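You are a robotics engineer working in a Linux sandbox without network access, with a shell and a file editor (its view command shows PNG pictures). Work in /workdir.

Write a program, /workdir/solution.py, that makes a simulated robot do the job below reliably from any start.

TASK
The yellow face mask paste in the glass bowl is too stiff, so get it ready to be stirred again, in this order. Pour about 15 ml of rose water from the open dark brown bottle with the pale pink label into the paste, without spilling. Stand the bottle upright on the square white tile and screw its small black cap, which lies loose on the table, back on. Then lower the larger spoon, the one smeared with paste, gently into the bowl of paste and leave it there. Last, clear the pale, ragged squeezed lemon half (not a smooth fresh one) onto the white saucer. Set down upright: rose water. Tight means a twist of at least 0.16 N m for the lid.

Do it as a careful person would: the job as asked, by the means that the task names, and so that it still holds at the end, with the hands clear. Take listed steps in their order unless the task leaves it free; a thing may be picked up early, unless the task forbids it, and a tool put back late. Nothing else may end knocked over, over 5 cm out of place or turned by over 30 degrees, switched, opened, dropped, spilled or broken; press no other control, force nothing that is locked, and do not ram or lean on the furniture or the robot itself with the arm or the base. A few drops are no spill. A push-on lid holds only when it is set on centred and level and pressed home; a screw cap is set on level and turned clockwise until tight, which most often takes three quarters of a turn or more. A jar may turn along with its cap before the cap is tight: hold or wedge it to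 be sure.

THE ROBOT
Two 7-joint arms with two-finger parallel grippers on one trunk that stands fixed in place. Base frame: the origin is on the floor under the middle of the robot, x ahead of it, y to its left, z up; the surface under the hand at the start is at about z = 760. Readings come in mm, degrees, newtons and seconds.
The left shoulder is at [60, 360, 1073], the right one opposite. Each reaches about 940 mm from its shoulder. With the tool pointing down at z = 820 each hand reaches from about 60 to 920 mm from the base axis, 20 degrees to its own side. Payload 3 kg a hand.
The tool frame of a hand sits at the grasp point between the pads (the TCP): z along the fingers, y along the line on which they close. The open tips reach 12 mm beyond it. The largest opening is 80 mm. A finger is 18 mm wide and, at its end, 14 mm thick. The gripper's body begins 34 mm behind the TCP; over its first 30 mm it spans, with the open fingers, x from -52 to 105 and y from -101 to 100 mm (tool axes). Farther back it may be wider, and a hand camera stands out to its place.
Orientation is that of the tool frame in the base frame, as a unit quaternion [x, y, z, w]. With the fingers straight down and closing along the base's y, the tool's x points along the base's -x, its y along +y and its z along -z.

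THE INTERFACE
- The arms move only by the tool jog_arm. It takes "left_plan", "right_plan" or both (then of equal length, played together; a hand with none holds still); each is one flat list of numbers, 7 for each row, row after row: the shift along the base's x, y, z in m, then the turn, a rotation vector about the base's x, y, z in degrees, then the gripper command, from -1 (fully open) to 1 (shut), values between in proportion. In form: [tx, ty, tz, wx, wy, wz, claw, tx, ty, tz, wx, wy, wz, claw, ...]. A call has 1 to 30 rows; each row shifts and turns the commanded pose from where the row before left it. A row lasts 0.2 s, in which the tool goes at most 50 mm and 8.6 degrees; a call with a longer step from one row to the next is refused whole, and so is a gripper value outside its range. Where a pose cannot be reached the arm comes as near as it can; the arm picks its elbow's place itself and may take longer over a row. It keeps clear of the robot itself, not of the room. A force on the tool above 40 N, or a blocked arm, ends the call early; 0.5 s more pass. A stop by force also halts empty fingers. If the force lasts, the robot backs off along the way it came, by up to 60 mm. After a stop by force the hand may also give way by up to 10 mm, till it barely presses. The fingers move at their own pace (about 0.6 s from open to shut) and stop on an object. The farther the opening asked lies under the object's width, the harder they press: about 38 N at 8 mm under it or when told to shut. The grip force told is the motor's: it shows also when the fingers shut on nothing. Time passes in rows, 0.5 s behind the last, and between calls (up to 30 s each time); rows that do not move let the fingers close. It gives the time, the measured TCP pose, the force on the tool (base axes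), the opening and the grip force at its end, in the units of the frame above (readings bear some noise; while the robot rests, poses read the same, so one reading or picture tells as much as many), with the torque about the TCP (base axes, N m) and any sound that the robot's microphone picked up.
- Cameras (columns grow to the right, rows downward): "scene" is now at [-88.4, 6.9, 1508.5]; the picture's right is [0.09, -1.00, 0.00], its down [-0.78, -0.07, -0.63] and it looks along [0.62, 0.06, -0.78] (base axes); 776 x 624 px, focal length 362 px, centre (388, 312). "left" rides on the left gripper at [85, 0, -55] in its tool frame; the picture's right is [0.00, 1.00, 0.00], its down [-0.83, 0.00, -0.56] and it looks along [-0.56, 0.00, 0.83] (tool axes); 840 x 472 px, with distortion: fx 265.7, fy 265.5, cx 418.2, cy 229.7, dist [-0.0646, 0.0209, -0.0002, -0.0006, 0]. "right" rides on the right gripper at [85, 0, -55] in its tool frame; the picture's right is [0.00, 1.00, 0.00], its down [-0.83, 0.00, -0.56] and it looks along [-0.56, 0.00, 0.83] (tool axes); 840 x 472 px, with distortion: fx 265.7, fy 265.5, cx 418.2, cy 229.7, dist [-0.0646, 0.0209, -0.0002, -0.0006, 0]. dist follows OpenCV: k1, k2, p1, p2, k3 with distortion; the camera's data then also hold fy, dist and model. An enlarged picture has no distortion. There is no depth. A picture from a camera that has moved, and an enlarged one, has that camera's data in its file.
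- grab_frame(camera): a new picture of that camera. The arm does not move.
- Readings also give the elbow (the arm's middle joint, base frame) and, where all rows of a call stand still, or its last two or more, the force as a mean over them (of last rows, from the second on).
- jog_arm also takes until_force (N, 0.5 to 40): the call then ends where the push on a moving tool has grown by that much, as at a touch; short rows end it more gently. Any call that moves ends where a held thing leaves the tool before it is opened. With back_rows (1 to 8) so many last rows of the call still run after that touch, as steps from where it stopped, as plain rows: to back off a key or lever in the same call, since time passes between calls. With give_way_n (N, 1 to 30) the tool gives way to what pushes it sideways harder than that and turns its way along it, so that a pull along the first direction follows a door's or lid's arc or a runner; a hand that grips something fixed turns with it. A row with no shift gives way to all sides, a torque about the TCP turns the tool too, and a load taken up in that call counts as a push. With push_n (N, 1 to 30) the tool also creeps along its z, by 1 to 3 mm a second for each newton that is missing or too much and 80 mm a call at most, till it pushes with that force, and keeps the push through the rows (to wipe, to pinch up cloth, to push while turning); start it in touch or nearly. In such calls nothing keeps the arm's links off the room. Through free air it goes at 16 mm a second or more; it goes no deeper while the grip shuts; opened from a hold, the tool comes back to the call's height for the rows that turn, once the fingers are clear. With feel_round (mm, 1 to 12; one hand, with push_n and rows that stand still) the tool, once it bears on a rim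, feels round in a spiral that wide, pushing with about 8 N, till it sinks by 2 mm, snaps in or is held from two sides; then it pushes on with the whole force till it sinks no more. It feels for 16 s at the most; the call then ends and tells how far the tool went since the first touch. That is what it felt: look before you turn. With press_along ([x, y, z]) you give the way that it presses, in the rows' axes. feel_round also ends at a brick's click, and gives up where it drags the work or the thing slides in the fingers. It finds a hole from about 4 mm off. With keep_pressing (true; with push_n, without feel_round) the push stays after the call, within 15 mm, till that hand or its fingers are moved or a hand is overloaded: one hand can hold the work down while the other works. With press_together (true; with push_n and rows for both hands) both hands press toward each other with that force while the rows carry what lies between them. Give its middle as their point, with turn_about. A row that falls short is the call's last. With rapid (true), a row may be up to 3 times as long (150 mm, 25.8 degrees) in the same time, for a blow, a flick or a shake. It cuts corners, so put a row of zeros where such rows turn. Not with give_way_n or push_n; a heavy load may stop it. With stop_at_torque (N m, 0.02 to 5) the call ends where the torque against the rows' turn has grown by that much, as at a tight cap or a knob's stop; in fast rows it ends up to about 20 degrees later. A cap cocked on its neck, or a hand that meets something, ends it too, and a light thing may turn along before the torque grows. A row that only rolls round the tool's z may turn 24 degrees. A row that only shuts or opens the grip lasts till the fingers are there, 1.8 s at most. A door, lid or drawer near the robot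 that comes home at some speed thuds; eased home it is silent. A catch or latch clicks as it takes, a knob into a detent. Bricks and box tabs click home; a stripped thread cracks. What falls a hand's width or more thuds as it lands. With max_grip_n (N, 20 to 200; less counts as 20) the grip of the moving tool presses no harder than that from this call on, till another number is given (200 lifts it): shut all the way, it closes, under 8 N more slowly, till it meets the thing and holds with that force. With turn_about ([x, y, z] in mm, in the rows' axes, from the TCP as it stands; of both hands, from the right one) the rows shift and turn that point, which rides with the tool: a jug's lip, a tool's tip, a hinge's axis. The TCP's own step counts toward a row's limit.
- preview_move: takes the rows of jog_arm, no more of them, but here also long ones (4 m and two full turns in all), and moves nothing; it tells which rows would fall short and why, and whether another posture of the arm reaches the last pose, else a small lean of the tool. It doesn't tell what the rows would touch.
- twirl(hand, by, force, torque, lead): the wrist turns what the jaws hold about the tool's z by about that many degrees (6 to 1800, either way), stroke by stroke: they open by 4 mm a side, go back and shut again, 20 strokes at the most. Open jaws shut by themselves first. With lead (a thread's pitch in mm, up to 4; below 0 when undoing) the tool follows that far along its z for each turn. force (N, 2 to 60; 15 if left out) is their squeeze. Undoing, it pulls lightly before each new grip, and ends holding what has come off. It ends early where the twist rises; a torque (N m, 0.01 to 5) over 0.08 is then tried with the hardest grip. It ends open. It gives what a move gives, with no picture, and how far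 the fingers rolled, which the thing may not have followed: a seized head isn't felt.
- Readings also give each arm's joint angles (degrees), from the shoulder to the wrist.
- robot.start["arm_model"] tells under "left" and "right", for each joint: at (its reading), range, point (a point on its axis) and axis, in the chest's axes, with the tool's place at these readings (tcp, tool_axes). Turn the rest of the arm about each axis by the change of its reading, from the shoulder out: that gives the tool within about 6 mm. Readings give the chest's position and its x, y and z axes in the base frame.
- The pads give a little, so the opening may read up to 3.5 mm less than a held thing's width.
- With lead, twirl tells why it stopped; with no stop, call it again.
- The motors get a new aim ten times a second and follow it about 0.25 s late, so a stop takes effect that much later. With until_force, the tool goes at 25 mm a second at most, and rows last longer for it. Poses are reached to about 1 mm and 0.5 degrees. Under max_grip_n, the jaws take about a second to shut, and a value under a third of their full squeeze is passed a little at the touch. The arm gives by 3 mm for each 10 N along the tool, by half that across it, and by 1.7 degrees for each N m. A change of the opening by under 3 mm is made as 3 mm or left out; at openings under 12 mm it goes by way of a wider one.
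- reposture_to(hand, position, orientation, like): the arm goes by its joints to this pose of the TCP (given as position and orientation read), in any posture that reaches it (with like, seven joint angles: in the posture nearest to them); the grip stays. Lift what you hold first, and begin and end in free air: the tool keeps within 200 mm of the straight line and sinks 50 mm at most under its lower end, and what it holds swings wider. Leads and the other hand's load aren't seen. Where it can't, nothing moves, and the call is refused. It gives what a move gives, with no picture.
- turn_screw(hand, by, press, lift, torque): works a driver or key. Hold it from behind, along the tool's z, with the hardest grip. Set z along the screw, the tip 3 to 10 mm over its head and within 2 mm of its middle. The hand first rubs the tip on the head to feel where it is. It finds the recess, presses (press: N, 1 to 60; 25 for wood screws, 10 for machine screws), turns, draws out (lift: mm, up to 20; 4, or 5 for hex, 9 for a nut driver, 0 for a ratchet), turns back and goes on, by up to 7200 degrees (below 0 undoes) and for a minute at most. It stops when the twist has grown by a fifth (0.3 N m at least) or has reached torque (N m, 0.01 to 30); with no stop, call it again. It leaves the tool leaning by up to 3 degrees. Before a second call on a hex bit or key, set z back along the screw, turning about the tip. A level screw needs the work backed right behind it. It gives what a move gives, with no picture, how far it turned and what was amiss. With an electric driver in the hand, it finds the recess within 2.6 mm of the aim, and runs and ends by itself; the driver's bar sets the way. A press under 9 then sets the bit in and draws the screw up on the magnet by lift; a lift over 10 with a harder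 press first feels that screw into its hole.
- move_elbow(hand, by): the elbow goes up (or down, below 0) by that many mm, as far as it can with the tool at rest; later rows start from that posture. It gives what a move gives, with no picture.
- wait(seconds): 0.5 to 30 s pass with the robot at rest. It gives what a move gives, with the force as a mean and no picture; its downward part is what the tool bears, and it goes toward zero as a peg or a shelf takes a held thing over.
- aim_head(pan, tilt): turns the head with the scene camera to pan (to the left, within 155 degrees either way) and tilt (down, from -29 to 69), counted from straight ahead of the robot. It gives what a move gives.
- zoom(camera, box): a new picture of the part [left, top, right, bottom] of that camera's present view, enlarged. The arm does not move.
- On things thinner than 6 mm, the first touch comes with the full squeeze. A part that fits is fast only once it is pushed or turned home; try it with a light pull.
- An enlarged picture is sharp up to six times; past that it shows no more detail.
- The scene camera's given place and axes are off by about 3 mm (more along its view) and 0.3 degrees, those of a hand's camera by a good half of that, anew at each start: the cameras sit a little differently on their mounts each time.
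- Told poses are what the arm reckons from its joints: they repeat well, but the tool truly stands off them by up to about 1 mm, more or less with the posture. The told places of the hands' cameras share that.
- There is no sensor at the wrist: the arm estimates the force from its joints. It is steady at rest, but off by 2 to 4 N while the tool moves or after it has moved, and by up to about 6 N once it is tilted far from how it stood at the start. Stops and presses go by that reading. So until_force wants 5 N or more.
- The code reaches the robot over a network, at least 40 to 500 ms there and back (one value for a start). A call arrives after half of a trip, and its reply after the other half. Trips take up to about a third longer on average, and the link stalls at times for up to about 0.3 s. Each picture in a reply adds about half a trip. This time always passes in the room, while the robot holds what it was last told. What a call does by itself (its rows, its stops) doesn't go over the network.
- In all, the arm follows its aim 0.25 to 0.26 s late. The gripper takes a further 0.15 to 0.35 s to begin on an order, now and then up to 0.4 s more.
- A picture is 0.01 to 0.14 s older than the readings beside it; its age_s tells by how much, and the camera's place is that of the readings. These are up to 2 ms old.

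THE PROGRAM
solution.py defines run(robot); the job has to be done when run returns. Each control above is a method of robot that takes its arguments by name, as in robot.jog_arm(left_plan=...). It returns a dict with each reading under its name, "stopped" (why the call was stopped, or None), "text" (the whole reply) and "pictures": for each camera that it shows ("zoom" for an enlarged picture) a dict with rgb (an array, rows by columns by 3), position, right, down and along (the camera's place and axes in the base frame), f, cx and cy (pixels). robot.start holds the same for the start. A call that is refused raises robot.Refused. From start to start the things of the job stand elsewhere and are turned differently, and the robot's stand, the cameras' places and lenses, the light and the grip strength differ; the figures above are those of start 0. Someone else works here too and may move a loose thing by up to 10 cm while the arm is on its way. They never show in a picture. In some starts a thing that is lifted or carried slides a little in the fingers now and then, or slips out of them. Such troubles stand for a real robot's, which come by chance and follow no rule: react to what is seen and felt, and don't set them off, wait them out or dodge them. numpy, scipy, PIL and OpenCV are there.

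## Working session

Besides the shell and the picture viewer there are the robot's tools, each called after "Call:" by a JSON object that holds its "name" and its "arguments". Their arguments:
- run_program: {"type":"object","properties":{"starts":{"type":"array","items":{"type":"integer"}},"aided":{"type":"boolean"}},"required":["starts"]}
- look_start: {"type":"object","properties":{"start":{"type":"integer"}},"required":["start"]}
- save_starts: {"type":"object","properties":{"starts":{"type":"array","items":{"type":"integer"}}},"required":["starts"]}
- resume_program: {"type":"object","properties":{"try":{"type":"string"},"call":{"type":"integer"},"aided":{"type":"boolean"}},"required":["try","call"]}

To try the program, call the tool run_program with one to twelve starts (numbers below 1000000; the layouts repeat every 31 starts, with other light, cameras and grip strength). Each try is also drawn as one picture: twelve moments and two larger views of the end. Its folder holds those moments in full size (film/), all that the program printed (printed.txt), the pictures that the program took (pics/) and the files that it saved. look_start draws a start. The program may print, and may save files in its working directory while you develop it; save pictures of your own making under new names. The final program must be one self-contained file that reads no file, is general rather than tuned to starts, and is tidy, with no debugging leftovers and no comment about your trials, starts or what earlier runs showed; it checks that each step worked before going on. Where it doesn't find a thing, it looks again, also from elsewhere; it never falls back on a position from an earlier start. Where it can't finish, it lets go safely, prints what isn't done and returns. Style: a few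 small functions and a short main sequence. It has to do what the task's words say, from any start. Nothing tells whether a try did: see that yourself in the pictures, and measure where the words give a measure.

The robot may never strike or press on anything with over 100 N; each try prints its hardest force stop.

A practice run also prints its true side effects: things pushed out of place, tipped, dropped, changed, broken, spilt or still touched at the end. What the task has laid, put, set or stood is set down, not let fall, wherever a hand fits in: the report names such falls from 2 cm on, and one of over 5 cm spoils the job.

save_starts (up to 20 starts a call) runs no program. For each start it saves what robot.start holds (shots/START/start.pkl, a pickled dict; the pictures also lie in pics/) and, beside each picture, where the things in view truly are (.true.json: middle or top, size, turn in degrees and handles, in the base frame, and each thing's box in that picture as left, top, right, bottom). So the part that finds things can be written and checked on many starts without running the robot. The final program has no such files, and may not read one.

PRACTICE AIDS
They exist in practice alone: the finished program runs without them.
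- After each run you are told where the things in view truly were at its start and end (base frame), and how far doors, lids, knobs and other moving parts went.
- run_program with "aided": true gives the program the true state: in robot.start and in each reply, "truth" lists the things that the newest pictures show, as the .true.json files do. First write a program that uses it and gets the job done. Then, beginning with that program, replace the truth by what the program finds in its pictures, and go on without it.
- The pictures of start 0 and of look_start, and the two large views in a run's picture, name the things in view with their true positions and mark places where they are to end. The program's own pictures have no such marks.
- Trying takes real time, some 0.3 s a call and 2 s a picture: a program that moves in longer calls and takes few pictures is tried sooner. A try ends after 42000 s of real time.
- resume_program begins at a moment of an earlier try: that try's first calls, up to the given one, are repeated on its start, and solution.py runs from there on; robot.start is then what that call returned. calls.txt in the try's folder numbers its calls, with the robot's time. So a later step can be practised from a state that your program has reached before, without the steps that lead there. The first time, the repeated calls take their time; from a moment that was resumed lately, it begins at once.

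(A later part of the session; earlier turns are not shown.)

```bash
cd /workdir; for s in 32 33 34; do echo == $s; grep -E "DEPTH|ANGLE|camera err" runs/022_start$s/log.txt | awk '/camera/{printf "%s ", $0} /ANGLE/{printf "| %s -> ", $5} /DEPTH/{printf "%s ", $4} END{print ""}'; grep -E "mouth \[.*guess" runs/022_start$s/log.txt | sed -E 's/guess.*true//' | sed -n '1,3p;10p' | cut -c1-150; done; echo; sed -n '/STEP screw/,$p' runs/022_start32/log.txt | grep -v "scene reach" | cut -c1-200 | head -60
```

```text
== 32
   0.0 #0 camera error [ 1.9  0.8 -0.6] 0.62    0.0 #0 camera error [ 0.7  1.5 -1.1] 0.59 57.52 | 79.1 -> 60.78 | 79.1 -> 62.76 | 81.1 -> 64.0 | 83.1 -> 69.05 | 85.1 -> 74.37 | 85.1 -> 75.2 | 88.1 -> 82.25 | 91.1 -> 87.84 
  32.9 #22 mouth [ 594.4 -227.1  863. ] 0.64  [594.0, -227.0, 811.0] yaw 132.0 tilt 0 z [760.0, 863.0]
  40.6 #27 mouth [ 594.4 -227.5  922.8] 0.74  [594.0, -227.0, 871.0] yaw 132.0 tilt 0 z [820.0, 923.0]
  73.1 #44 mouth [ 815.6 -109.4  928.4] 0.67  [815.0, -109.0, 877.0] yaw 142.0 tilt 0 z [826.0, 929.0]
 283.3 #163 mouth [ 826.9 -108.8  927.8] 0.62  [827.0, -109.0, 877.0] yaw 142.0 tilt 1 z [825.0, 928.0]
== 33
   0.0 #0 camera error [-1.7  0.9  0.2] 0.63    0.0 #0 camera error [-0.9 -4.4 -1.7] 0.63 46.3 | 74.9 -> 49.61 | 74.9 -> 49.49 | 76.9 -> 54.01 | 78.9 -> 59.04 | 80.9 -> 62.16 | 80.9 -> 65.43 | 83.9 -> 69.71 | 86.9 -> 78.24 | 89.9 -> 82.22 
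  29.2 #22 mouth [ 569.1 -248.7  863.5] 0.79  [569.0, -248.0, 811.0] yaw 38.0 tilt 0 z [760.0, 863.0]
  36.4 #27 mouth [ 569.  -248.4  923.9] 0.81  [569.0, -248.0, 872.0] yaw 37.0 tilt 0 z [820.0, 923.0]
  65.7 #44 mouth [809.3 -98.7 927.8] 0.74  [809.0, -98.0, 876.0] yaw 47.0 tilt 0 z [824.0, 927.0]
 255.8 #163 mouth [819.8 -98.7 927.3] 0.71  [820.0, -98.0, 875.0] yaw 48.0 tilt 0 z [824.0, 927.0]
== 34
   0.0 #0 camera error [1.3 2.2 0.3] 0.58    0.0 #0 camera error [-0.6 -0.2  0.1] 0.62 50.7 | 76.6 -> 52.46 | 76.6 -> 55.13 | 78.6 -> 57.78 | 80.6 -> 67.94 | 82.6 -> 70.93 | 82.6 -> 74.11 | 85.6 -> 78.45 | 88.6 -> 83.72 | 91.6 -> 100.99 
  24.8 #24 mouth [373.3 -96.5 863.4] 0.81  [373.0, -97.0, 811.0] yaw -30.0 tilt 0 z [760.0, 863.0]
  31.0 #29 mouth [374.5 -96.2 923.7] 0.82  [374.0, -97.0, 872.0] yaw -30.0 tilt 0 z [820.0, 923.0]
  58.0 #46 mouth [776.6 -98.6 927.5] 0.73  [777.0, -99.0, 876.0] yaw -35.0 tilt 0 z [824.0, 927.0]
 228.3 #167 mouth [ 778.3 -100.2  927.5] 0.65  [778.0, -101.0, 876.0] yaw -35.0 tilt 0 z [824.0, 927.0]

 303.9 #178 ==== STEP screw the cap on
 313.5 #189 choose 26 left rating 0.86 cost 0.08 yaw -20 pitch 40 0.2s
 330.6 #191 see cap left reach 25 [390.  -89.8] 0.76 err [0.  0.2] 
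 333.1 #193 see cap left reach 25 [390.6 -89.6] 0.57 err [0.6 0.4] 
 337.6 #195    in hand left cap [-5.9  0.2  4.6] tilt 0 pitch 40.0 w 31.9
 337.6 #195 shut left 31.9 24.4
 345.9 #198 choose 14 right rating 1.00 cost 0.00 yaw 80 pitch 22 0.1s
 351.9 #200 see bottle right reach 25 [509.2 -90.8] 0.56 err [ 0.2 -1.8] 
 354.5 #202 see bottle right reach 25 [510.  -90.4] 0.78 err [ 1.  -1.4] 
 357.3 #204 mouth [509.4 -89.8 870. ] 0.61 guess [509.5 -89.5 869.7] true [509.0, -89.0, 818.0] yaw 132.0 tilt 0 z [767.0, 870.0]
 361.7 #206 shut right 42.2 24.4
 361.7 #207 mouth [510.4 -89.9 870.4] 0.60 guess [509.7 -90.5 870.3] true [510.0, -90.0, 819.0] yaw 131.0 tilt 0 z [767.0, 870.0]
 361.7 #208 choose 5 left rating 1.00 cost 0.00 yaw 238 pitch 27 0.1s
 370.9 #211 captop [510.2 -91.4 896.3] 0.77 guess [510.4 -89.9 897.4] true [510.0, -91.0, 887.0] yaw 9.0 tilt 0 z [877.0, 897.0]
 393.2 #215 captop [509.9 -89.6 875.9] 0.75 guess [510.4 -89.9 879.4] true [510.0, -89.0, 867.0] yaw 9.0 tilt 0 z [857.0, 877.0]
 395.7 #216    in hand right cap [ 46.5  -0.2 -18.4] tilt 0 pitch 22.1 w 42.0
 399.4 #218    in hand left cap [-3.7  0.2  3.3] tilt 1 pitch 27.4 w 31.9
 399.4 #218 shut left 31.9 25.6
 404.1 #220    in hand right rose water bottle [2.5 0.6 0.8] tilt 0 pitch 22.1 w 42.0
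 404.1 #220    in hand right cap [ 45.6  -0.2 -18. ] tilt 0 pitch 22.1 w 42.0
 404.1 #220 stroke angle 44 twist 0.12 cap [510.0, -90.0, 866.0] yaw -34.0 tilt 0 z [856.0, 876.0] bottle [511.0, -89.0, 819.0] yaw 130.0 tilt 0 z [767.0, 870.0]
 408.3 #222    in hand left cap [-3.7 -0.1  2.4] tilt 1 pitch 26.7 w 31.9
 408.3 #222 shut left 31.9 25.0
 412.5 #224    in hand right cap [ 45.6  -0.4 -17.9] tilt 1 pitch 22.2 w 42.0
 412.5 #224 stroke angle 44 twist -0.06 cap [510.0, -90.0, 866.0] yaw -78.0 tilt 1 z [856.0, 876.0] bottle [510.0, -90.0, 819.0] yaw 129.0 tilt 1 z [767.0, 871.0]
 416.7 #226    in hand left cap [-3.8 -0.3  3.2] tilt 1 pitch 27.2 w 31.5
 416.7 #226 shut left 31.5 25.0
 421.8 #228    in hand right cap [ 44.6  -0.  -17.7] tilt 1 pitch 22.1 w 42.0
 421.8 #228 stroke angle 44 twist 0.02 cap [510.0, -90.0, 865.0] yaw -122.0 tilt 1 z [855.0, 876.0] bottle [510.0, -90.0, 819.0] yaw 129.0 tilt 1 z [767.0, 871.0]
 426.0 #230    in hand left cap [-3.5  0.1  4.3] tilt 1 pitch 26.9 w 31.9
 426.0 #230 shut left 31.9 24.7
 431.1 #232    in hand right cap [ 44.6  -0.4 -17.5] tilt 1 pitch 22.1 w 42.0
 431.1 #232 stroke angle 44 twist 0.03 cap [510.0, -90.0, 865.0] yaw -166.0 tilt 1 z [855.0, 875.0] bottle [510.0, -90.0, 819.0] yaw 129.0 tilt 1 z [767.0, 871.0]
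 435.3 #234    in hand left cap [-3.   0.   1.7] tilt 1 pitch 26.6 w 31.9
 435.3 #234 shut left 31.9 25.2
 440.0 #236    in hand right cap [ 43.3  -0.1 -18.3] tilt 1 pitch 22.2 w 41.8
 440.0 #236 stroke angle 44 twist -0.11 cap [510.0, -91.0, 864.0] yaw 150.0 tilt 1 z [854.0, 875.0] bottle [510.0, -90.0, 819.0] yaw 128.0 tilt 1 z [767.0, 871.0]
 444.4 #238    in hand left cap [-4.6 -0.5  5. ] tilt 1 pitch 26.9 w 31.7
 444.4 #238 shut left 31.7 24.4
 449.4 #240    in hand right cap [ 43.2  -0.2 -18. ] tilt 1 pitch 22.1 w 41.6
 449.4 #240 stroke angle 44 twist 0.14 cap [510.0, -91.0, 864.0] yaw 107.0 tilt 1 z [854.0, 874.0] bottle [510.0, -90.0, 819.0] yaw 127.0 tilt 1 z [767.0, 871.0]
 453.5 #242    in hand left cap [-1.6 -0.1  3. ] tilt 1 pitch 26.8 w 31.9
 453.5 #242 shut left 31.9 25.6
 456.3 #243    in hand right rose water bottle [ 0.4 -0.1 -3.5] tilt 2 pitch 22.1 w 42.4
 456.3 #243    in hand left cap [0.1 0.4 7.2] tilt 2 pitch 27.1 w 31.5
 458.6 #244    in hand right cap [ 41.7  -0.5 -22. ] tilt 2 pitch 22.1 w 42.4
 458.6 #244 stroke angle 44 twist 0.35 cap [509.0, -95.0, 864.0] yaw 86.0 tilt 2 z [853.0, 875.0] bottle [510.0, -93.0, 819.0] yaw 118.0 tilt 2 z [767.0, 871.0]
 462.9 #246    in hand left cap [-2.4  0.2  7.6] tilt 2 pitch 26.5 w 31.9
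 462.9 #246 shut left 31.9 25.0
 464.3 #247    in hand left cap [-1.1  0.2  9.2] tilt 2 pitch 27.3 w 31.7
 465.8 #248    in hand right cap [ 41.4  -0.2 -22.3] tilt 2 pitch 22.2 w 42.6
 465.8 #248 stroke angle 15 twist 0.57 cap [509.0, -95.0, 864.0] yaw 85.0 tilt 2 z [853.0, 875.0] bottle [510.0, -94.0, 819.0] yaw 117.0 tilt 2 z [766.0, 872.0]
 469.0 #250 release left [512.2 -22.6 902. ]
 469.0 #251 captop [509.2 -95.9 873.3] 0.74 guess [510.4 -89.9 874.4] true [509.0, -95.0, 864.0] yaw 85.0 tilt 2 z [853.0, 875.0]
 471.6 #252    MOVED cap [509.0, -95.0, 864.0] -> [510.0, -92.0, 864.0] yaw 85.0 tilt 0 z [853.0, 874.0]
 473.6 #253 release right [ 497.9 -158.5  845.6]
 473.6 #253 ==== done screw the cap on
 473.6 #253 ==== STEP lay the spoon in the bowl
 483.9 #261 !! Trying to lay the spoon in the bowl: there is no free way for the hand
 483.9 #261 ==== STEP lay the spoon in the bowl
```

```bash
cd /workdir && echo == 33; sed -n '/STEP screw/,$p' runs/022_start33/log.txt | grep -v "scene reach" | cut -c1-200 | head -32; echo == 34;  sed -n '/STEP lay/,$p' runs/022_start34/log.txt | grep -v "scene reach" | cut -c1-220 | head -30; echo == 35; grep -v "scene reach" runs/022_start35/log.txt | cut -c1-200 | head -36
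```

```text
== 33
 302.1 #195 ==== STEP screw the cap on
 311.1 #206 choose 26 left rating 0.86 cost 0.08 yaw -20 pitch 40 0.2s
 326.3 #208 see cap left reach 25 [389.7 -89.1] 0.70 err [-0.3  0.9] 
 328.5 #210 see cap left reach 25 [389.8 -88.7] 0.59 err [-0.2  1.3] 
 332.9 #212    in hand left cap [-4.8  0.5  4.5] tilt 0 pitch 40.0 w 31.9
 332.9 #212 shut left 31.9 26.0
 340.9 #215 choose 13 right rating 0.98 cost 0.00 yaw 80 pitch 22 0.1s
 346.6 #217 see bottle right reach 25 [ 507.7 -108.2] 0.54 err [-3.3 -5.2] 
 348.9 #219 see bottle right reach 25 [ 512.  -101.6] 0.72 err [1.  1.4] 
 351.6 #221 mouth [ 511.7 -103.5  870.7] 0.67 guess [ 511.6 -100.5  870.5] true [511.0, -103.0, 818.0] yaw 38.0 tilt 0 z [767.0, 870.0]
 355.0 #223 shut right 41.8 26.0
 355.0 #224 mouth [ 511.6 -103.4  870.5] 0.66 guess [ 511.6 -103.6  869.8] true [511.0, -103.0, 819.0] yaw 38.0 tilt 0 z [767.0, 870.0]
 355.0 #225 choose 5 left rating 1.00 cost 0.00 yaw 238 pitch 27 0.1s
 363.7 #228 captop [ 511.7 -105.3  898.4] 0.79 guess [ 511.6 -103.4  897.5] true [512.0, -104.0, 888.0] yaw 10.0 tilt 0 z [878.0, 898.0]
 385.6 #232 captop [ 509.  -106.6  876.4] 0.82 guess [ 511.6 -103.4  879.5] true [509.0, -106.0, 867.0] yaw 10.0 tilt 1 z [856.0, 877.0]
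 388.7 #233    in hand right cap [ 46.4  -1.3 -18.9] tilt 1 pitch 22.2 w 41.5
 390.3 #234 !! Trying to screw the cap on: the left hand fell short of its aim
 393.1 #236    in hand right cap [ 52.5  -2.4 -20.3] tilt 11 pitch 22.2 w 41.5
 393.1 #236 release left [489.3 -45.  903.4]
 394.6 #237    MOVED cap [510.0, -103.0, 873.0] -> [511.0, -104.0, 867.0] yaw 94.0 tilt 0 z [857.0, 877.0]
 396.3 #238 release right [ 500.7 -172.7  845.5]
 406.3 #240 ==== STEP screw the cap on
 406.3 #251 choose 7 right rating 1.00 cost 0.02 yaw -85 pitch 90 0.0s
 418.9 #253 see cap right reach 220 [513.5 -62.1] 0.12 err [ 2.5 41.9] LOW
 418.9 #254 see cap right reach 25 [514.3 -61.4] 0.33 err [ 3.3 42.6] LOW
 418.9 #254 see cap right reach 220 [520.8   0.6] 0.34 err [  9.8 104.6] LOW
 418.9 #255 see cap right reach 25 [521.2   0.9] 0.34 err [ 10.2 104.9] LOW
 418.9 #255 see cap right reach 220 [261.6 -31.3] 0.34 err [-249.4   72.7] LOW
 418.9 #256 see cap right reach 25 [261.6 -31.5] 0.35 err [-249.4   72.5] LOW
 423.4 #258 choose 7 left rating 1.00 cost 0.02 yaw 85 pitch 90 0.0s
 426.6 #260 see cap left reach 220 [425.8 108.6] 0.25 err [-85.2 212.6] LOW
 426.6 #261 see cap left reach 25 [429.9 112. ] 0.27 err [-81.1 216. ] LOW
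== 34
 398.7 #281 ==== STEP lay the spoon in the bowl
 408.4 #293     preview_move right hand would fall short: row 4, 5, 6, 7, 8 (row 4: the arm would meet the other arm; short by 48.0 mm and 8.0 degrees; another posture of the arm reaches the last pos
 408.4 #294     preview_move right hand would fall short: row 4, 5, 6, 7, 8 (row 4: the arm would meet the other arm; short by 48.0 mm and 8.0 degrees; another posture of the arm reaches the last pos
 408.4 #295     preview_move right hand would fall short: row 4, 5, 6, 7, 8 (row 4: the arm would meet the other arm; short by 48.0 mm and 8.0 degrees; another posture of the arm reaches the last pos
 408.4 #296     preview_move right hand would fall short: row 4, 5, 6, 7, 8 (row 4: the arm would meet the other arm; short by 48.0 mm and 8.0 degrees; another posture of the arm reaches the last pos
 408.4 #297     preview_move right hand would fall short: row 4, 5, 6, 7, 8 (row 4: the arm would meet the other arm; short by 64.0 mm and 6.0 degrees; another posture of the arm reaches the last pos
 408.4 #298     preview_move right hand would fall short: row 4, 5, 6, 7, 8 (row 4: the arm would meet the other arm; short by 64.0 mm and 6.0 degrees; another posture of the arm reaches the last pos
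 408.4 #299     preview_move right hand would fall short: row 4, 5, 6, 7, 8 (row 4: the arm would meet the other arm; short by 64.0 mm and 6.0 degrees; another posture of the arm reaches the last pos
 408.4 #300     preview_move right hand would fall short: row 4, 5, 6, 7, 8 (row 4: the arm would meet the other arm; short by 64.0 mm and 6.0 degrees; another posture of the arm reaches the last pos
 408.4 #301     preview_move right hand would fall short: row 4, 5, 6, 7, 8 (row 4: the arm would meet the other arm; short by 64.0 mm and 6.0 degrees; another posture of the arm reaches the last pos
 408.4 #302 choose 96 right rating 0.19 cost 0.10 yaw 180 pitch 106 0.8s
 420.9 #304 see spoon right reach 25 [446.  237.4] 0.91 err [-0.  -0.6] dyaw 0 
 425.5 #307    in hand right dessert spoon [33.  -0.  13.6] tilt 0 pitch 80.0 w 9.1
 425.5 #307 shut right 9.1 25.7
 427.0 #308 !! Trying to lay the spoon in the bowl: there is no free way for the hand
 428.1 #309 !! While clearing the hands: the right hand fell short of its aim
 428.8 #310 !! While clearing the hands: the right hand fell short of its aim
 428.8 #310 ==== STEP lay the spoon in the bowl
 429.6 #311 !! Trying to lay the spoon in the bowl: the right hand fell short of its aim
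 430.3 #312 !! While clearing the hands: the right hand fell short of its aim
 431.1 #313 !! While clearing the hands: the right hand fell short of its aim
 431.1 #313 ==== STEP lay the spoon in the bowl
 431.8 #314 !! Trying to lay the spoon in the bowl: the right hand fell short of its aim
 432.5 #315 !! While clearing the hands: the right hand fell short of its aim
 433.3 #316 !! While clearing the hands: the right hand fell short of its aim
 433.3 #316 ==== STEP lay the spoon in the bowl
 434.0 #317 !! Trying to lay the spoon in the bowl: the right hand fell short of its aim
 434.8 #318 !! While clearing the hands: the right hand fell short of its aim
 435.5 #319 !! While clearing the hands: the right hand fell short of its aim
 436.2 #320 !! While clearing the hands: the right hand fell short of its aim
== 35
   0.0 #0 camera error [-1.7  0.8 -1.5] 0.65
   0.0 #0 camera error [-0.1  0.7 -0.5] 0.62
   0.0 #0 ==== STEP pour the rose water
   8.6 #16 choose 24 right rating 1.00 cost 0.15 yaw -20 pitch 22 0.1s
  23.6 #18 see bottle right reach 25 [ 729.3 -258. ] 0.78 err [-0.7  0. ] 
  25.8 #20 see bottle right reach 25 [ 729.8 -258.1] 0.70 err [-0.2 -0.1] 
  28.2 #22 mouth [ 730.2 -257.7  863.7] 0.71 guess [ 729.9 -259.1  862.9] true [730.0, -258.0, 811.0] yaw -19.0 tilt 0 z [760.0, 863.0]
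  31.8 #24    in hand right rose water bottle [ 1.5  0.6 -0.5] tilt 0 pitch 22.0 w 42.7
  31.8 #24 shut right 42.7 25.8
  35.1 #27 mouth [ 730.5 -257.3  923.9] 0.74 guess [ 730.2 -257.   923.1] true [730.0, -257.0, 871.0] yaw -19.0 tilt 0 z [820.0, 923.0]
  35.1 #28 DEPTH 49.16
  35.1 #29 choose 7 left rating 1.00 cost 0.04 yaw 98 pitch 90 0.0s
  39.7 #31 see bowl left reach 25 [792. -63.] 0.73 err [ 0. -1.] 
  39.7 #32 choose 72 right rating 1.00 cost 0.00 yaw -20 pitch 22 0.5s
  43.7 #34 see bowl left reach 25 [791.4 -61.2] 0.31 err [-0.6  0.8] LOW
  43.7 #35 see bowl left reach 130 [791.2 -61. ] 0.30 err [-0.8  1. ] LOW
  43.7 #36 see bowl left reach 25 [791.6 -61.4] 0.31 err [-0.4  0.6] LOW
  43.7 #36 see bowl left reach 130 [764.  -46.7] 0.13 err [-28.   15.3] LOW
  43.7 #37 see bowl left reach 25 [776.5 -45.3] 0.22 err [-15.5  16.7] LOW
  43.7 #37 see bowl left reach 130 [815.3 -80.1] 0.09 err [ 23.3 -18.1] LOW
  43.7 #37 !! Trying to pour the rose water: the bowl is no longer to be seen where it was
  52.3 #40 stopped jog_arm stopped in row 10 (right hand): the force on the tool changed by as much as was asked; the commanded pose now lies on the row's line, as far along as 
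  55.4 #42 release right [ 664.5 -234.4  838.5]
  64.5 #44 ==== STEP pour the rose water
  64.5 #56 choose 24 right rating 1.00 cost 0.15 yaw -20 pitch 22 0.1s
  80.1 #58 see bottle right reach 25 [ 729.6 -258.5] 0.78 err [-0.4 -0.5] 
  82.3 #60 see bottle right reach 25 [ 730.  -258.7] 0.69 err [ 0.  -0.7] 
  84.8 #62 mouth [ 730.  -258.2  864. ] 0.73 guess [ 729.7 -258.6  863. ] true [730.0, -258.0, 811.0] yaw -18.0 tilt 0 z [760.0, 863.0]
  88.4 #64 shut right 42.6 26.2
  91.7 #67 mouth [ 730.2 -258.2  923.7] 0.72 guess [ 730.3 -258.3  922.5] true [730.0, -259.0, 871.0] yaw -18.0 tilt 0 z [820.0, 923.0]
  91.7 #68 DEPTH 49.19
  91.7 #69 choose 7 left rating 1.00 cost 0.04 yaw 98 pitch 90 0.0s
  96.4 #71 see bowl left reach 25 [791.6 -62.6] 0.74 err [-0.4 -0.6] 
  96.4 #72 choose 72 right rating 1.00 cost 0.00 yaw -20 pitch 22 0.5s
 100.6 #74 see bowl left reach 25 [791.  -61.5] 0.30 err [-1.   0.5] LOW
 100.6 #75 see bowl left reach 130 [790.9 -61.2] 0.30 err [-1.1  0.8] LOW
```

```bash
cd /workdir && ls && ls dev runs | head -80 && cat build.sh && cat src/a_motion.py
```

```text
__pycache__
build.sh
dev
m1.png
m2.png
m3.png
pics
runs
shots
solution.py
src
start0
dev:
base.py
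c1.py
e1.py
e10.py
e2.py
e3.py
e4.py
e5.py
e6.py
e7.py
e8.py
e9.py
g1.py
g2.py
k1.py
ladder.py
layouts.py
log.py
mont.py
off.py
p1.py
p2.py
p3.py
v1.py
v2.py
v3.py
v4.py
v5.py
v6.py
v7.py
v8.py
x1.py
x2.py
x3.py
x4.py
x5.py
xrig.py

runs:
003_start2
004_start2
005_start2
006_start2
007_start2
008_start2
009_start2
010_start2
011_start2
012_start2
013_start2
014_start2
015_start2
016_start2
017_start2
018_start2
019_start2
020_start31
020_start32
020_start33
020_start34
020_start35
020_start36
020_start37
020_start38
020_start39
020_start40
020_start41
020_start42
021_start31
021_start33
022_start32
022_start33
022_start34
022_start35
#!/bin/bash
cd /workdir; cat src/a_motion.py src/b_vision.py src/c_rig.py src/d_steps.py "$@" > solution.py; python -m py_compile solution.py && wc -l solution.py
"""Pours rose water into the paste, caps the bottle on the tile, lays the spoon in the bowl and clears the lemon.

Lengths are in mm and angles in degrees, in the base frame. A pose is (position, rotation matrix).
"""
from collections import namedtuple
from itertools import product

import cv2
import numpy as np
from scipy import ndimage, optimize
from scipy.spatial.transform import Rotation

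TABLE = 760.0
UP = np.array([0.0, 0.0, 1.0])
MIDDLE = np.array([640.0, 0.0, TABLE])
SAFE = TABLE + 200
OPEN = 80.0


class Trouble(Exception):
    """A step cannot be finished."""


# ---------------------------------------------------------------- geometry

def unit(v):
    return v / np.linalg.norm(v)


def heading(yaw):
    return np.array([np.cos(np.radians(yaw)), np.sin(np.radians(yaw)), 0.0])


def bearing(v):
    return np.degrees(np.arctan2(v[1], v[0]))


def at(point, z):
    return np.array([point[0], point[1], z], float)


def apart(a, b):
    return float(np.hypot(a[0] - b[0], a[1] - b[1]))


def spin(axis, angle):
    return Rotation.from_rotvec(np.asarray(axis) * angle, degrees=True).as_matrix()


def tip(yaw, angle):
    """The turn that leans an upright thing toward yaw."""
    return spin(heading(yaw + 90), angle)


def aim(yaw, pitch):
    """Fingers toward yaw and pitched down, jaws level, the camera on the upper side."""
    return tip(yaw, pitch) @ np.column_stack([UP, heading(yaw - 90), heading(yaw)])


def shifted(pose, shift):
    return pose[0] + shift, pose[1]


def backed(pose, distance):
    return shifted(pose, -distance * pose[1][:, 2])


def turned(pose, rotation, pivot):
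    return pivot + rotation @ (pose[0] - pivot), rotation @ pose[1]


def raised(pose):
    return at(pose[0], max(pose[0][2], SAFE)), pose[1]


def difference(a, b):
    """The shift and the turn that lead from one pose to another."""
    return b[0] - a[0], Rotation.from_matrix(b[1] @ a[1].T).as_rotvec(degrees=True)


def balls(radius, *corners, step=20):
    """Spheres (x, y, z, radius) along the line between two corners."""
    a, b = np.array(corners[0], float), np.array(corners[-1], float)
    return [(*p, radius) for p in np.linspace(a, b, int(np.linalg.norm(b - a) / step) + 1)]


HAND = np.array(balls(19, (0, -84, -52), (0, 84, -52), step=14) + balls(25, (0, -76, -80), (0, 76, -80))
                + balls(22, (-36, 0, -64)) + balls(22, (93, 0, -66)) + balls(14, (35, 0, -92), (60, 0, -84))
                + balls(22, (0, -70, -125), (0, 70, -125), step=35) + balls(47, (0, 0, -140), (0, 0, -230), step=45))


def fingers(opening):
    return np.array([(0, s * (opening / 2 + y), z, r) for s in (1, -1) for y, z, r in ((7, 2, 10), (9, -11, 11), (14, -24, 13))])


# ---------------------------------------------------------------- arms

class Arm:
    """Moves one arm, and foresees with its joint model where the links would go."""

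    def __init__(self, rig, side):
        start = rig.robot.start
        model, chest, axes = start['arm_model'][side], np.array(start['chest position']), np.array(start['chest axes'])
        self.rig, self.side, self.opening, self.taken_at = rig, side, OPEN, None
        self.zero, self.limits = np.radians(model['at']), np.radians(model['range'])
        self.points, self.axes = np.array(model['point']) @ axes + chest, np.array(model['axis']) @ axes
        self.axes /= np.linalg.norm(self.axes, axis=1, keepdims=True)
        self.tool = np.array(model['tcp']) @ axes + chest, (np.array(model['tool_axes']) @ axes).T
        self.sign = 1 if side == 'left' else -1
        self.home, self.posture = (np.array([400.0, 440.0 * self.sign, 1120.0]), aim(180 - 25 * self.sign, 90)), None
        self.camera = reframed(start['pictures'][side], *self.pose)
        self.camera_error = mounting_error(self.camera)

    def read(self, name):
        return np.array(self.rig.state[f'{self.side}_{name}'], float)

    @property
    def pose(self):
        return self.read('position'), Rotation.from_quat(self.read('orientation')).as_matrix()

    @property
    def joints(self):
        return np.radians(self.read('joint angles'))

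    @property
    def width(self):
        return float(self.read('width'))

    @property
    def other(self):
        return self.rig.left if self is self.rig.right else self.rig.right

    @property
    def lens(self):
        """The data of the hand's camera where it is now."""
        position, rotation = self.pose
        return reframed(self.camera, -position @ rotation, rotation.T)

    def rows(self, route, speed, swing):
        """Rows that go straight from pose to pose, by at most speed mm and swing degrees each."""
        rows = []
        for shift, turn in map(difference, [self.pose, *route], route):
            count = int(max(np.linalg.norm(shift) / speed, np.linalg.norm(turn) / swing)) + 1
            rows += [[*shift / count / 1000, *turn / count, 1 - 2 * self.opening / OPEN]] * count
        return rows

    def play(self, rows, control='jog_arm', **options):
        return self.rig.call(control, **{self.side + '_plan': np.ravel(rows).tolist()}, **options)

    def move(self, *route, speed=35, swing=7):
        """Goes along a route and makes sure of the arrival."""
        rows = self.rows(route, speed, swing)
        for i in range(0, len(rows), 30):
            if self.play(rows[i:i + 30])['stopped']:
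                raise Trouble(f'the {self.side} arm has {self.rig.state["stopped"]}')
        shift, turn = difference(self.pose, route[-1])
        if np.linalg.norm(shift) > 6 or np.linalg.norm(turn) > 4:
            raise Trouble(f'the {self.side} hand fell short of its aim')

    def go(self, pose, **pace):
        self.move(*self.way(pose), **pace)

    def go_home(self):
        """Moves out of the scene camera's view, and into a posture that leaves all joints room."""
        if np.linalg.norm(self.pose[0] - self.home[0]) > 5:
            self.go(self.home, speed=45, swing=8)
        if self.posture is None:
            self.posture = self.joints
        elif np.abs(self.joints - self.posture).max() > 0.6:
            self.rig.call('reposture_to', hand=self.side, position=self.read('position').tolist(),
                          orientation=self.read('orientation').tolist(), like=np.degrees(self.posture).tolist())

    def touch_down(self, pose, margin):
        """Lowers the hand to a pose, slowly for the last margin, and stops where it bears on something."""
        self.move(shifted(pose, margin * UP), speed=15)
        for _ in range(2):
            self.play(self.rows([shifted(pose, -3 * UP)], 3, 2), until_force=5)
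            if self.pose[0][2] < pose[0][2] + 3:
                return

    def rest(self, rows=1, **options):
        return self.play(self.rows([self.pose], 1, 1) * rows, **options)

    def open(self, opening):
        self.opening = min(opening, OPEN)
        self.rest()

    def shut(self, force, narrowest, widest):
        """Closes the jaws with that force on a thing of known width."""
        self.opening = 0.0
        self.rest(max_grip_n=force)
        if not narrowest < self.width < widest:
            raise Trouble(f'the {self.side} hand closed to {self.width:.0f} mm and has missed')

    def winding(self, pose):
        """The hand's turn about the vertical, counted on the side that the wrist can turn to."""
        m = pose[1] @ aim(0, 90).T
        middle = bearing(pose[0] - self.points[0]) + 180 - 33 * self.sign
        return middle + (bearing([m[0, 0] + m[1, 1], m[1, 0] - m[0, 1]]) - middle + 180) % 360 - 180

    def way(self, goal, start=None):
        """Poses that lead over everything on the table to a goal, turning the long way round where the wrist needs it."""
        a, b = raised(start or self.pose), raised(goal)
        turn = self.winding(b) - self.winding(a)
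        lean = difference(a, (b[0], spin(UP, -turn) @ b[1]))[1]
        return [(a[0] + (b[0] - a[0]) * k, spin(UP, turn * k) @ spin(lean, k) @ a[1]) for k in (0, 1 / 3, 2 / 3, 1)] + [goal]

    def forward(self, q):
        """Tool position, tool axes, joint points and joint axes for each row of joint angles."""
        turns = Rotation.from_rotvec(((q - self.zero)[..., None] * self.axes).reshape(-1, 3)).as_matrix().reshape(-1, 7, 3, 3)
        rot, shift, points, axes = np.tile(np.eye(3), (len(q), 1, 1)), np.zeros((len(q), 3)), [], []
        for i in range(7):
            points.append(rot @ self.points[i] + shift)
            axes.append(rot @ self.axes[i])
            rot = rot @ turns[:, i]
            shift = points[-1] - rot @ self.points[i]
        return rot @ self.tool[0] + shift, rot @ self.tool[1], np.stack(points, 1), np.stack(axes, 1)

    def solve(self, q, position, rotation):
        """Least-motion joint angles for nearby poses, and by how far each is missed."""
        for _ in range(4):
            p, r, points, axes = self.forward(q)
            error = np.hstack([(position - p) / 300, Rotation.from_matrix(rotation @ r.mT).as_rotvec()])
            jacobian = np.concatenate([np.cross(axes, p[:, None] - points) / 300, axes], 2)
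            step = (jacobian @ np.linalg.solve(jacobian.mT @ jacobian + 1e-3 * np.eye(6), error[..., None]))[..., 0]
            q = np.clip(q + np.clip(step, -0.4, 0.4), *self.limits.T)
        return q, 300 * np.linalg.norm(error, axis=1)

    def body(self, q, opening):
        """Spheres that cover fingers, hand, wrist and forearm, for each row of joint angles."""
        p, r, points, _ = self.forward(q)
        parts = np.vstack([fingers(opening), HAND])
        forearm = [points[:, 4] + (points[:, 3] - points[:, 4]) * k for k in np.linspace(0, 1, 7)]
        centres = np.concatenate([p[:, None] + parts[:, :3] @ r.mT, np.stack(forearm, 1)], 1)
        return centres, np.r_[parts[:, 3], np.full(7, 62.0)]

    def foresee(self, routes, posts, opening, alone=False):
        """Rates routes of equally many poses: 1 with ample margin to joint limits, table, posts and other arm, below 0 if blocked."""
        q = np.tile(self.joints, (len(routes), 1))
        p, r = self.forward(q)[:2]
        others, their_radii = self.other.body(self.other.joints[None], self.other.width)
        rating = np.ones(len(routes))
        for poses in zip(*(self.way(route[0]) + route[1:] for route in routes)):
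            shift = np.array([pose[0] for pose in poses]) - p
            turn = Rotation.from_matrix(np.array([pose[1] for pose in poses]) @ r.mT).as_rotvec()
            count = int(max(np.linalg.norm(shift, axis=1).max() / 50, np.linalg.norm(turn, axis=1).max() / 0.25)) + 1
            for _ in range(count):
                p, r = p + shift / count, Rotation.from_rotvec(turn / count).as_matrix() @ r
                q, miss = self.solve(q, p, r)
                centres, radii = self.body(q, opening)
                free = np.minimum(q - self.limits[:, 0], self.limits[:, 1] - q).min(1)
                gaps = np.linalg.norm(centres[:, :, None] - others, axis=3) - their_radii - radii[:, None]
                rating = np.min([rating, np.degrees(np.minimum(free, q[:, 3] - 0.7)) / 20, 1.5 - miss / 2,
                                 room(centres, radii, posts) / 20, gaps.min((1, 2)) / 10 + 100 * alone], 0)
        return rating

    def reaches(self, route):
        rows = self.rows(self.way(route[0]) + route[1:], 1000, 170)
        return 'fall short' not in self.play(rows[:30], 'preview_move')['text']


def room(centres, radii, posts):
    """The least gap of each set of spheres to the table (fingers apart) and to posts (x, y, radius, top)."""
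    gaps = np.where(np.arange(len(radii)) < 6, 99, 2 * (centres[..., 2] - radii - TABLE))
    x, y, radius, top = np.array(posts, np.float32).T
    low = centres[..., 2] - radii < top.max() + 20
    near, size = centres[low].astype(np.float32), np.broadcast_to(radii, low.shape)[low]
    beside, above = np.hypot(near[:, :1] - x, near[:, 1:2] - y) - radius, near[:, 2:] - top
    distance = np.hypot(np.maximum(beside, 0), np.maximum(above, 0)) + np.minimum(np.maximum(beside, above), 0)
    gaps[low] = np.minimum(gaps[low], distance.min(1) - size)
    return gaps.min(1)
```

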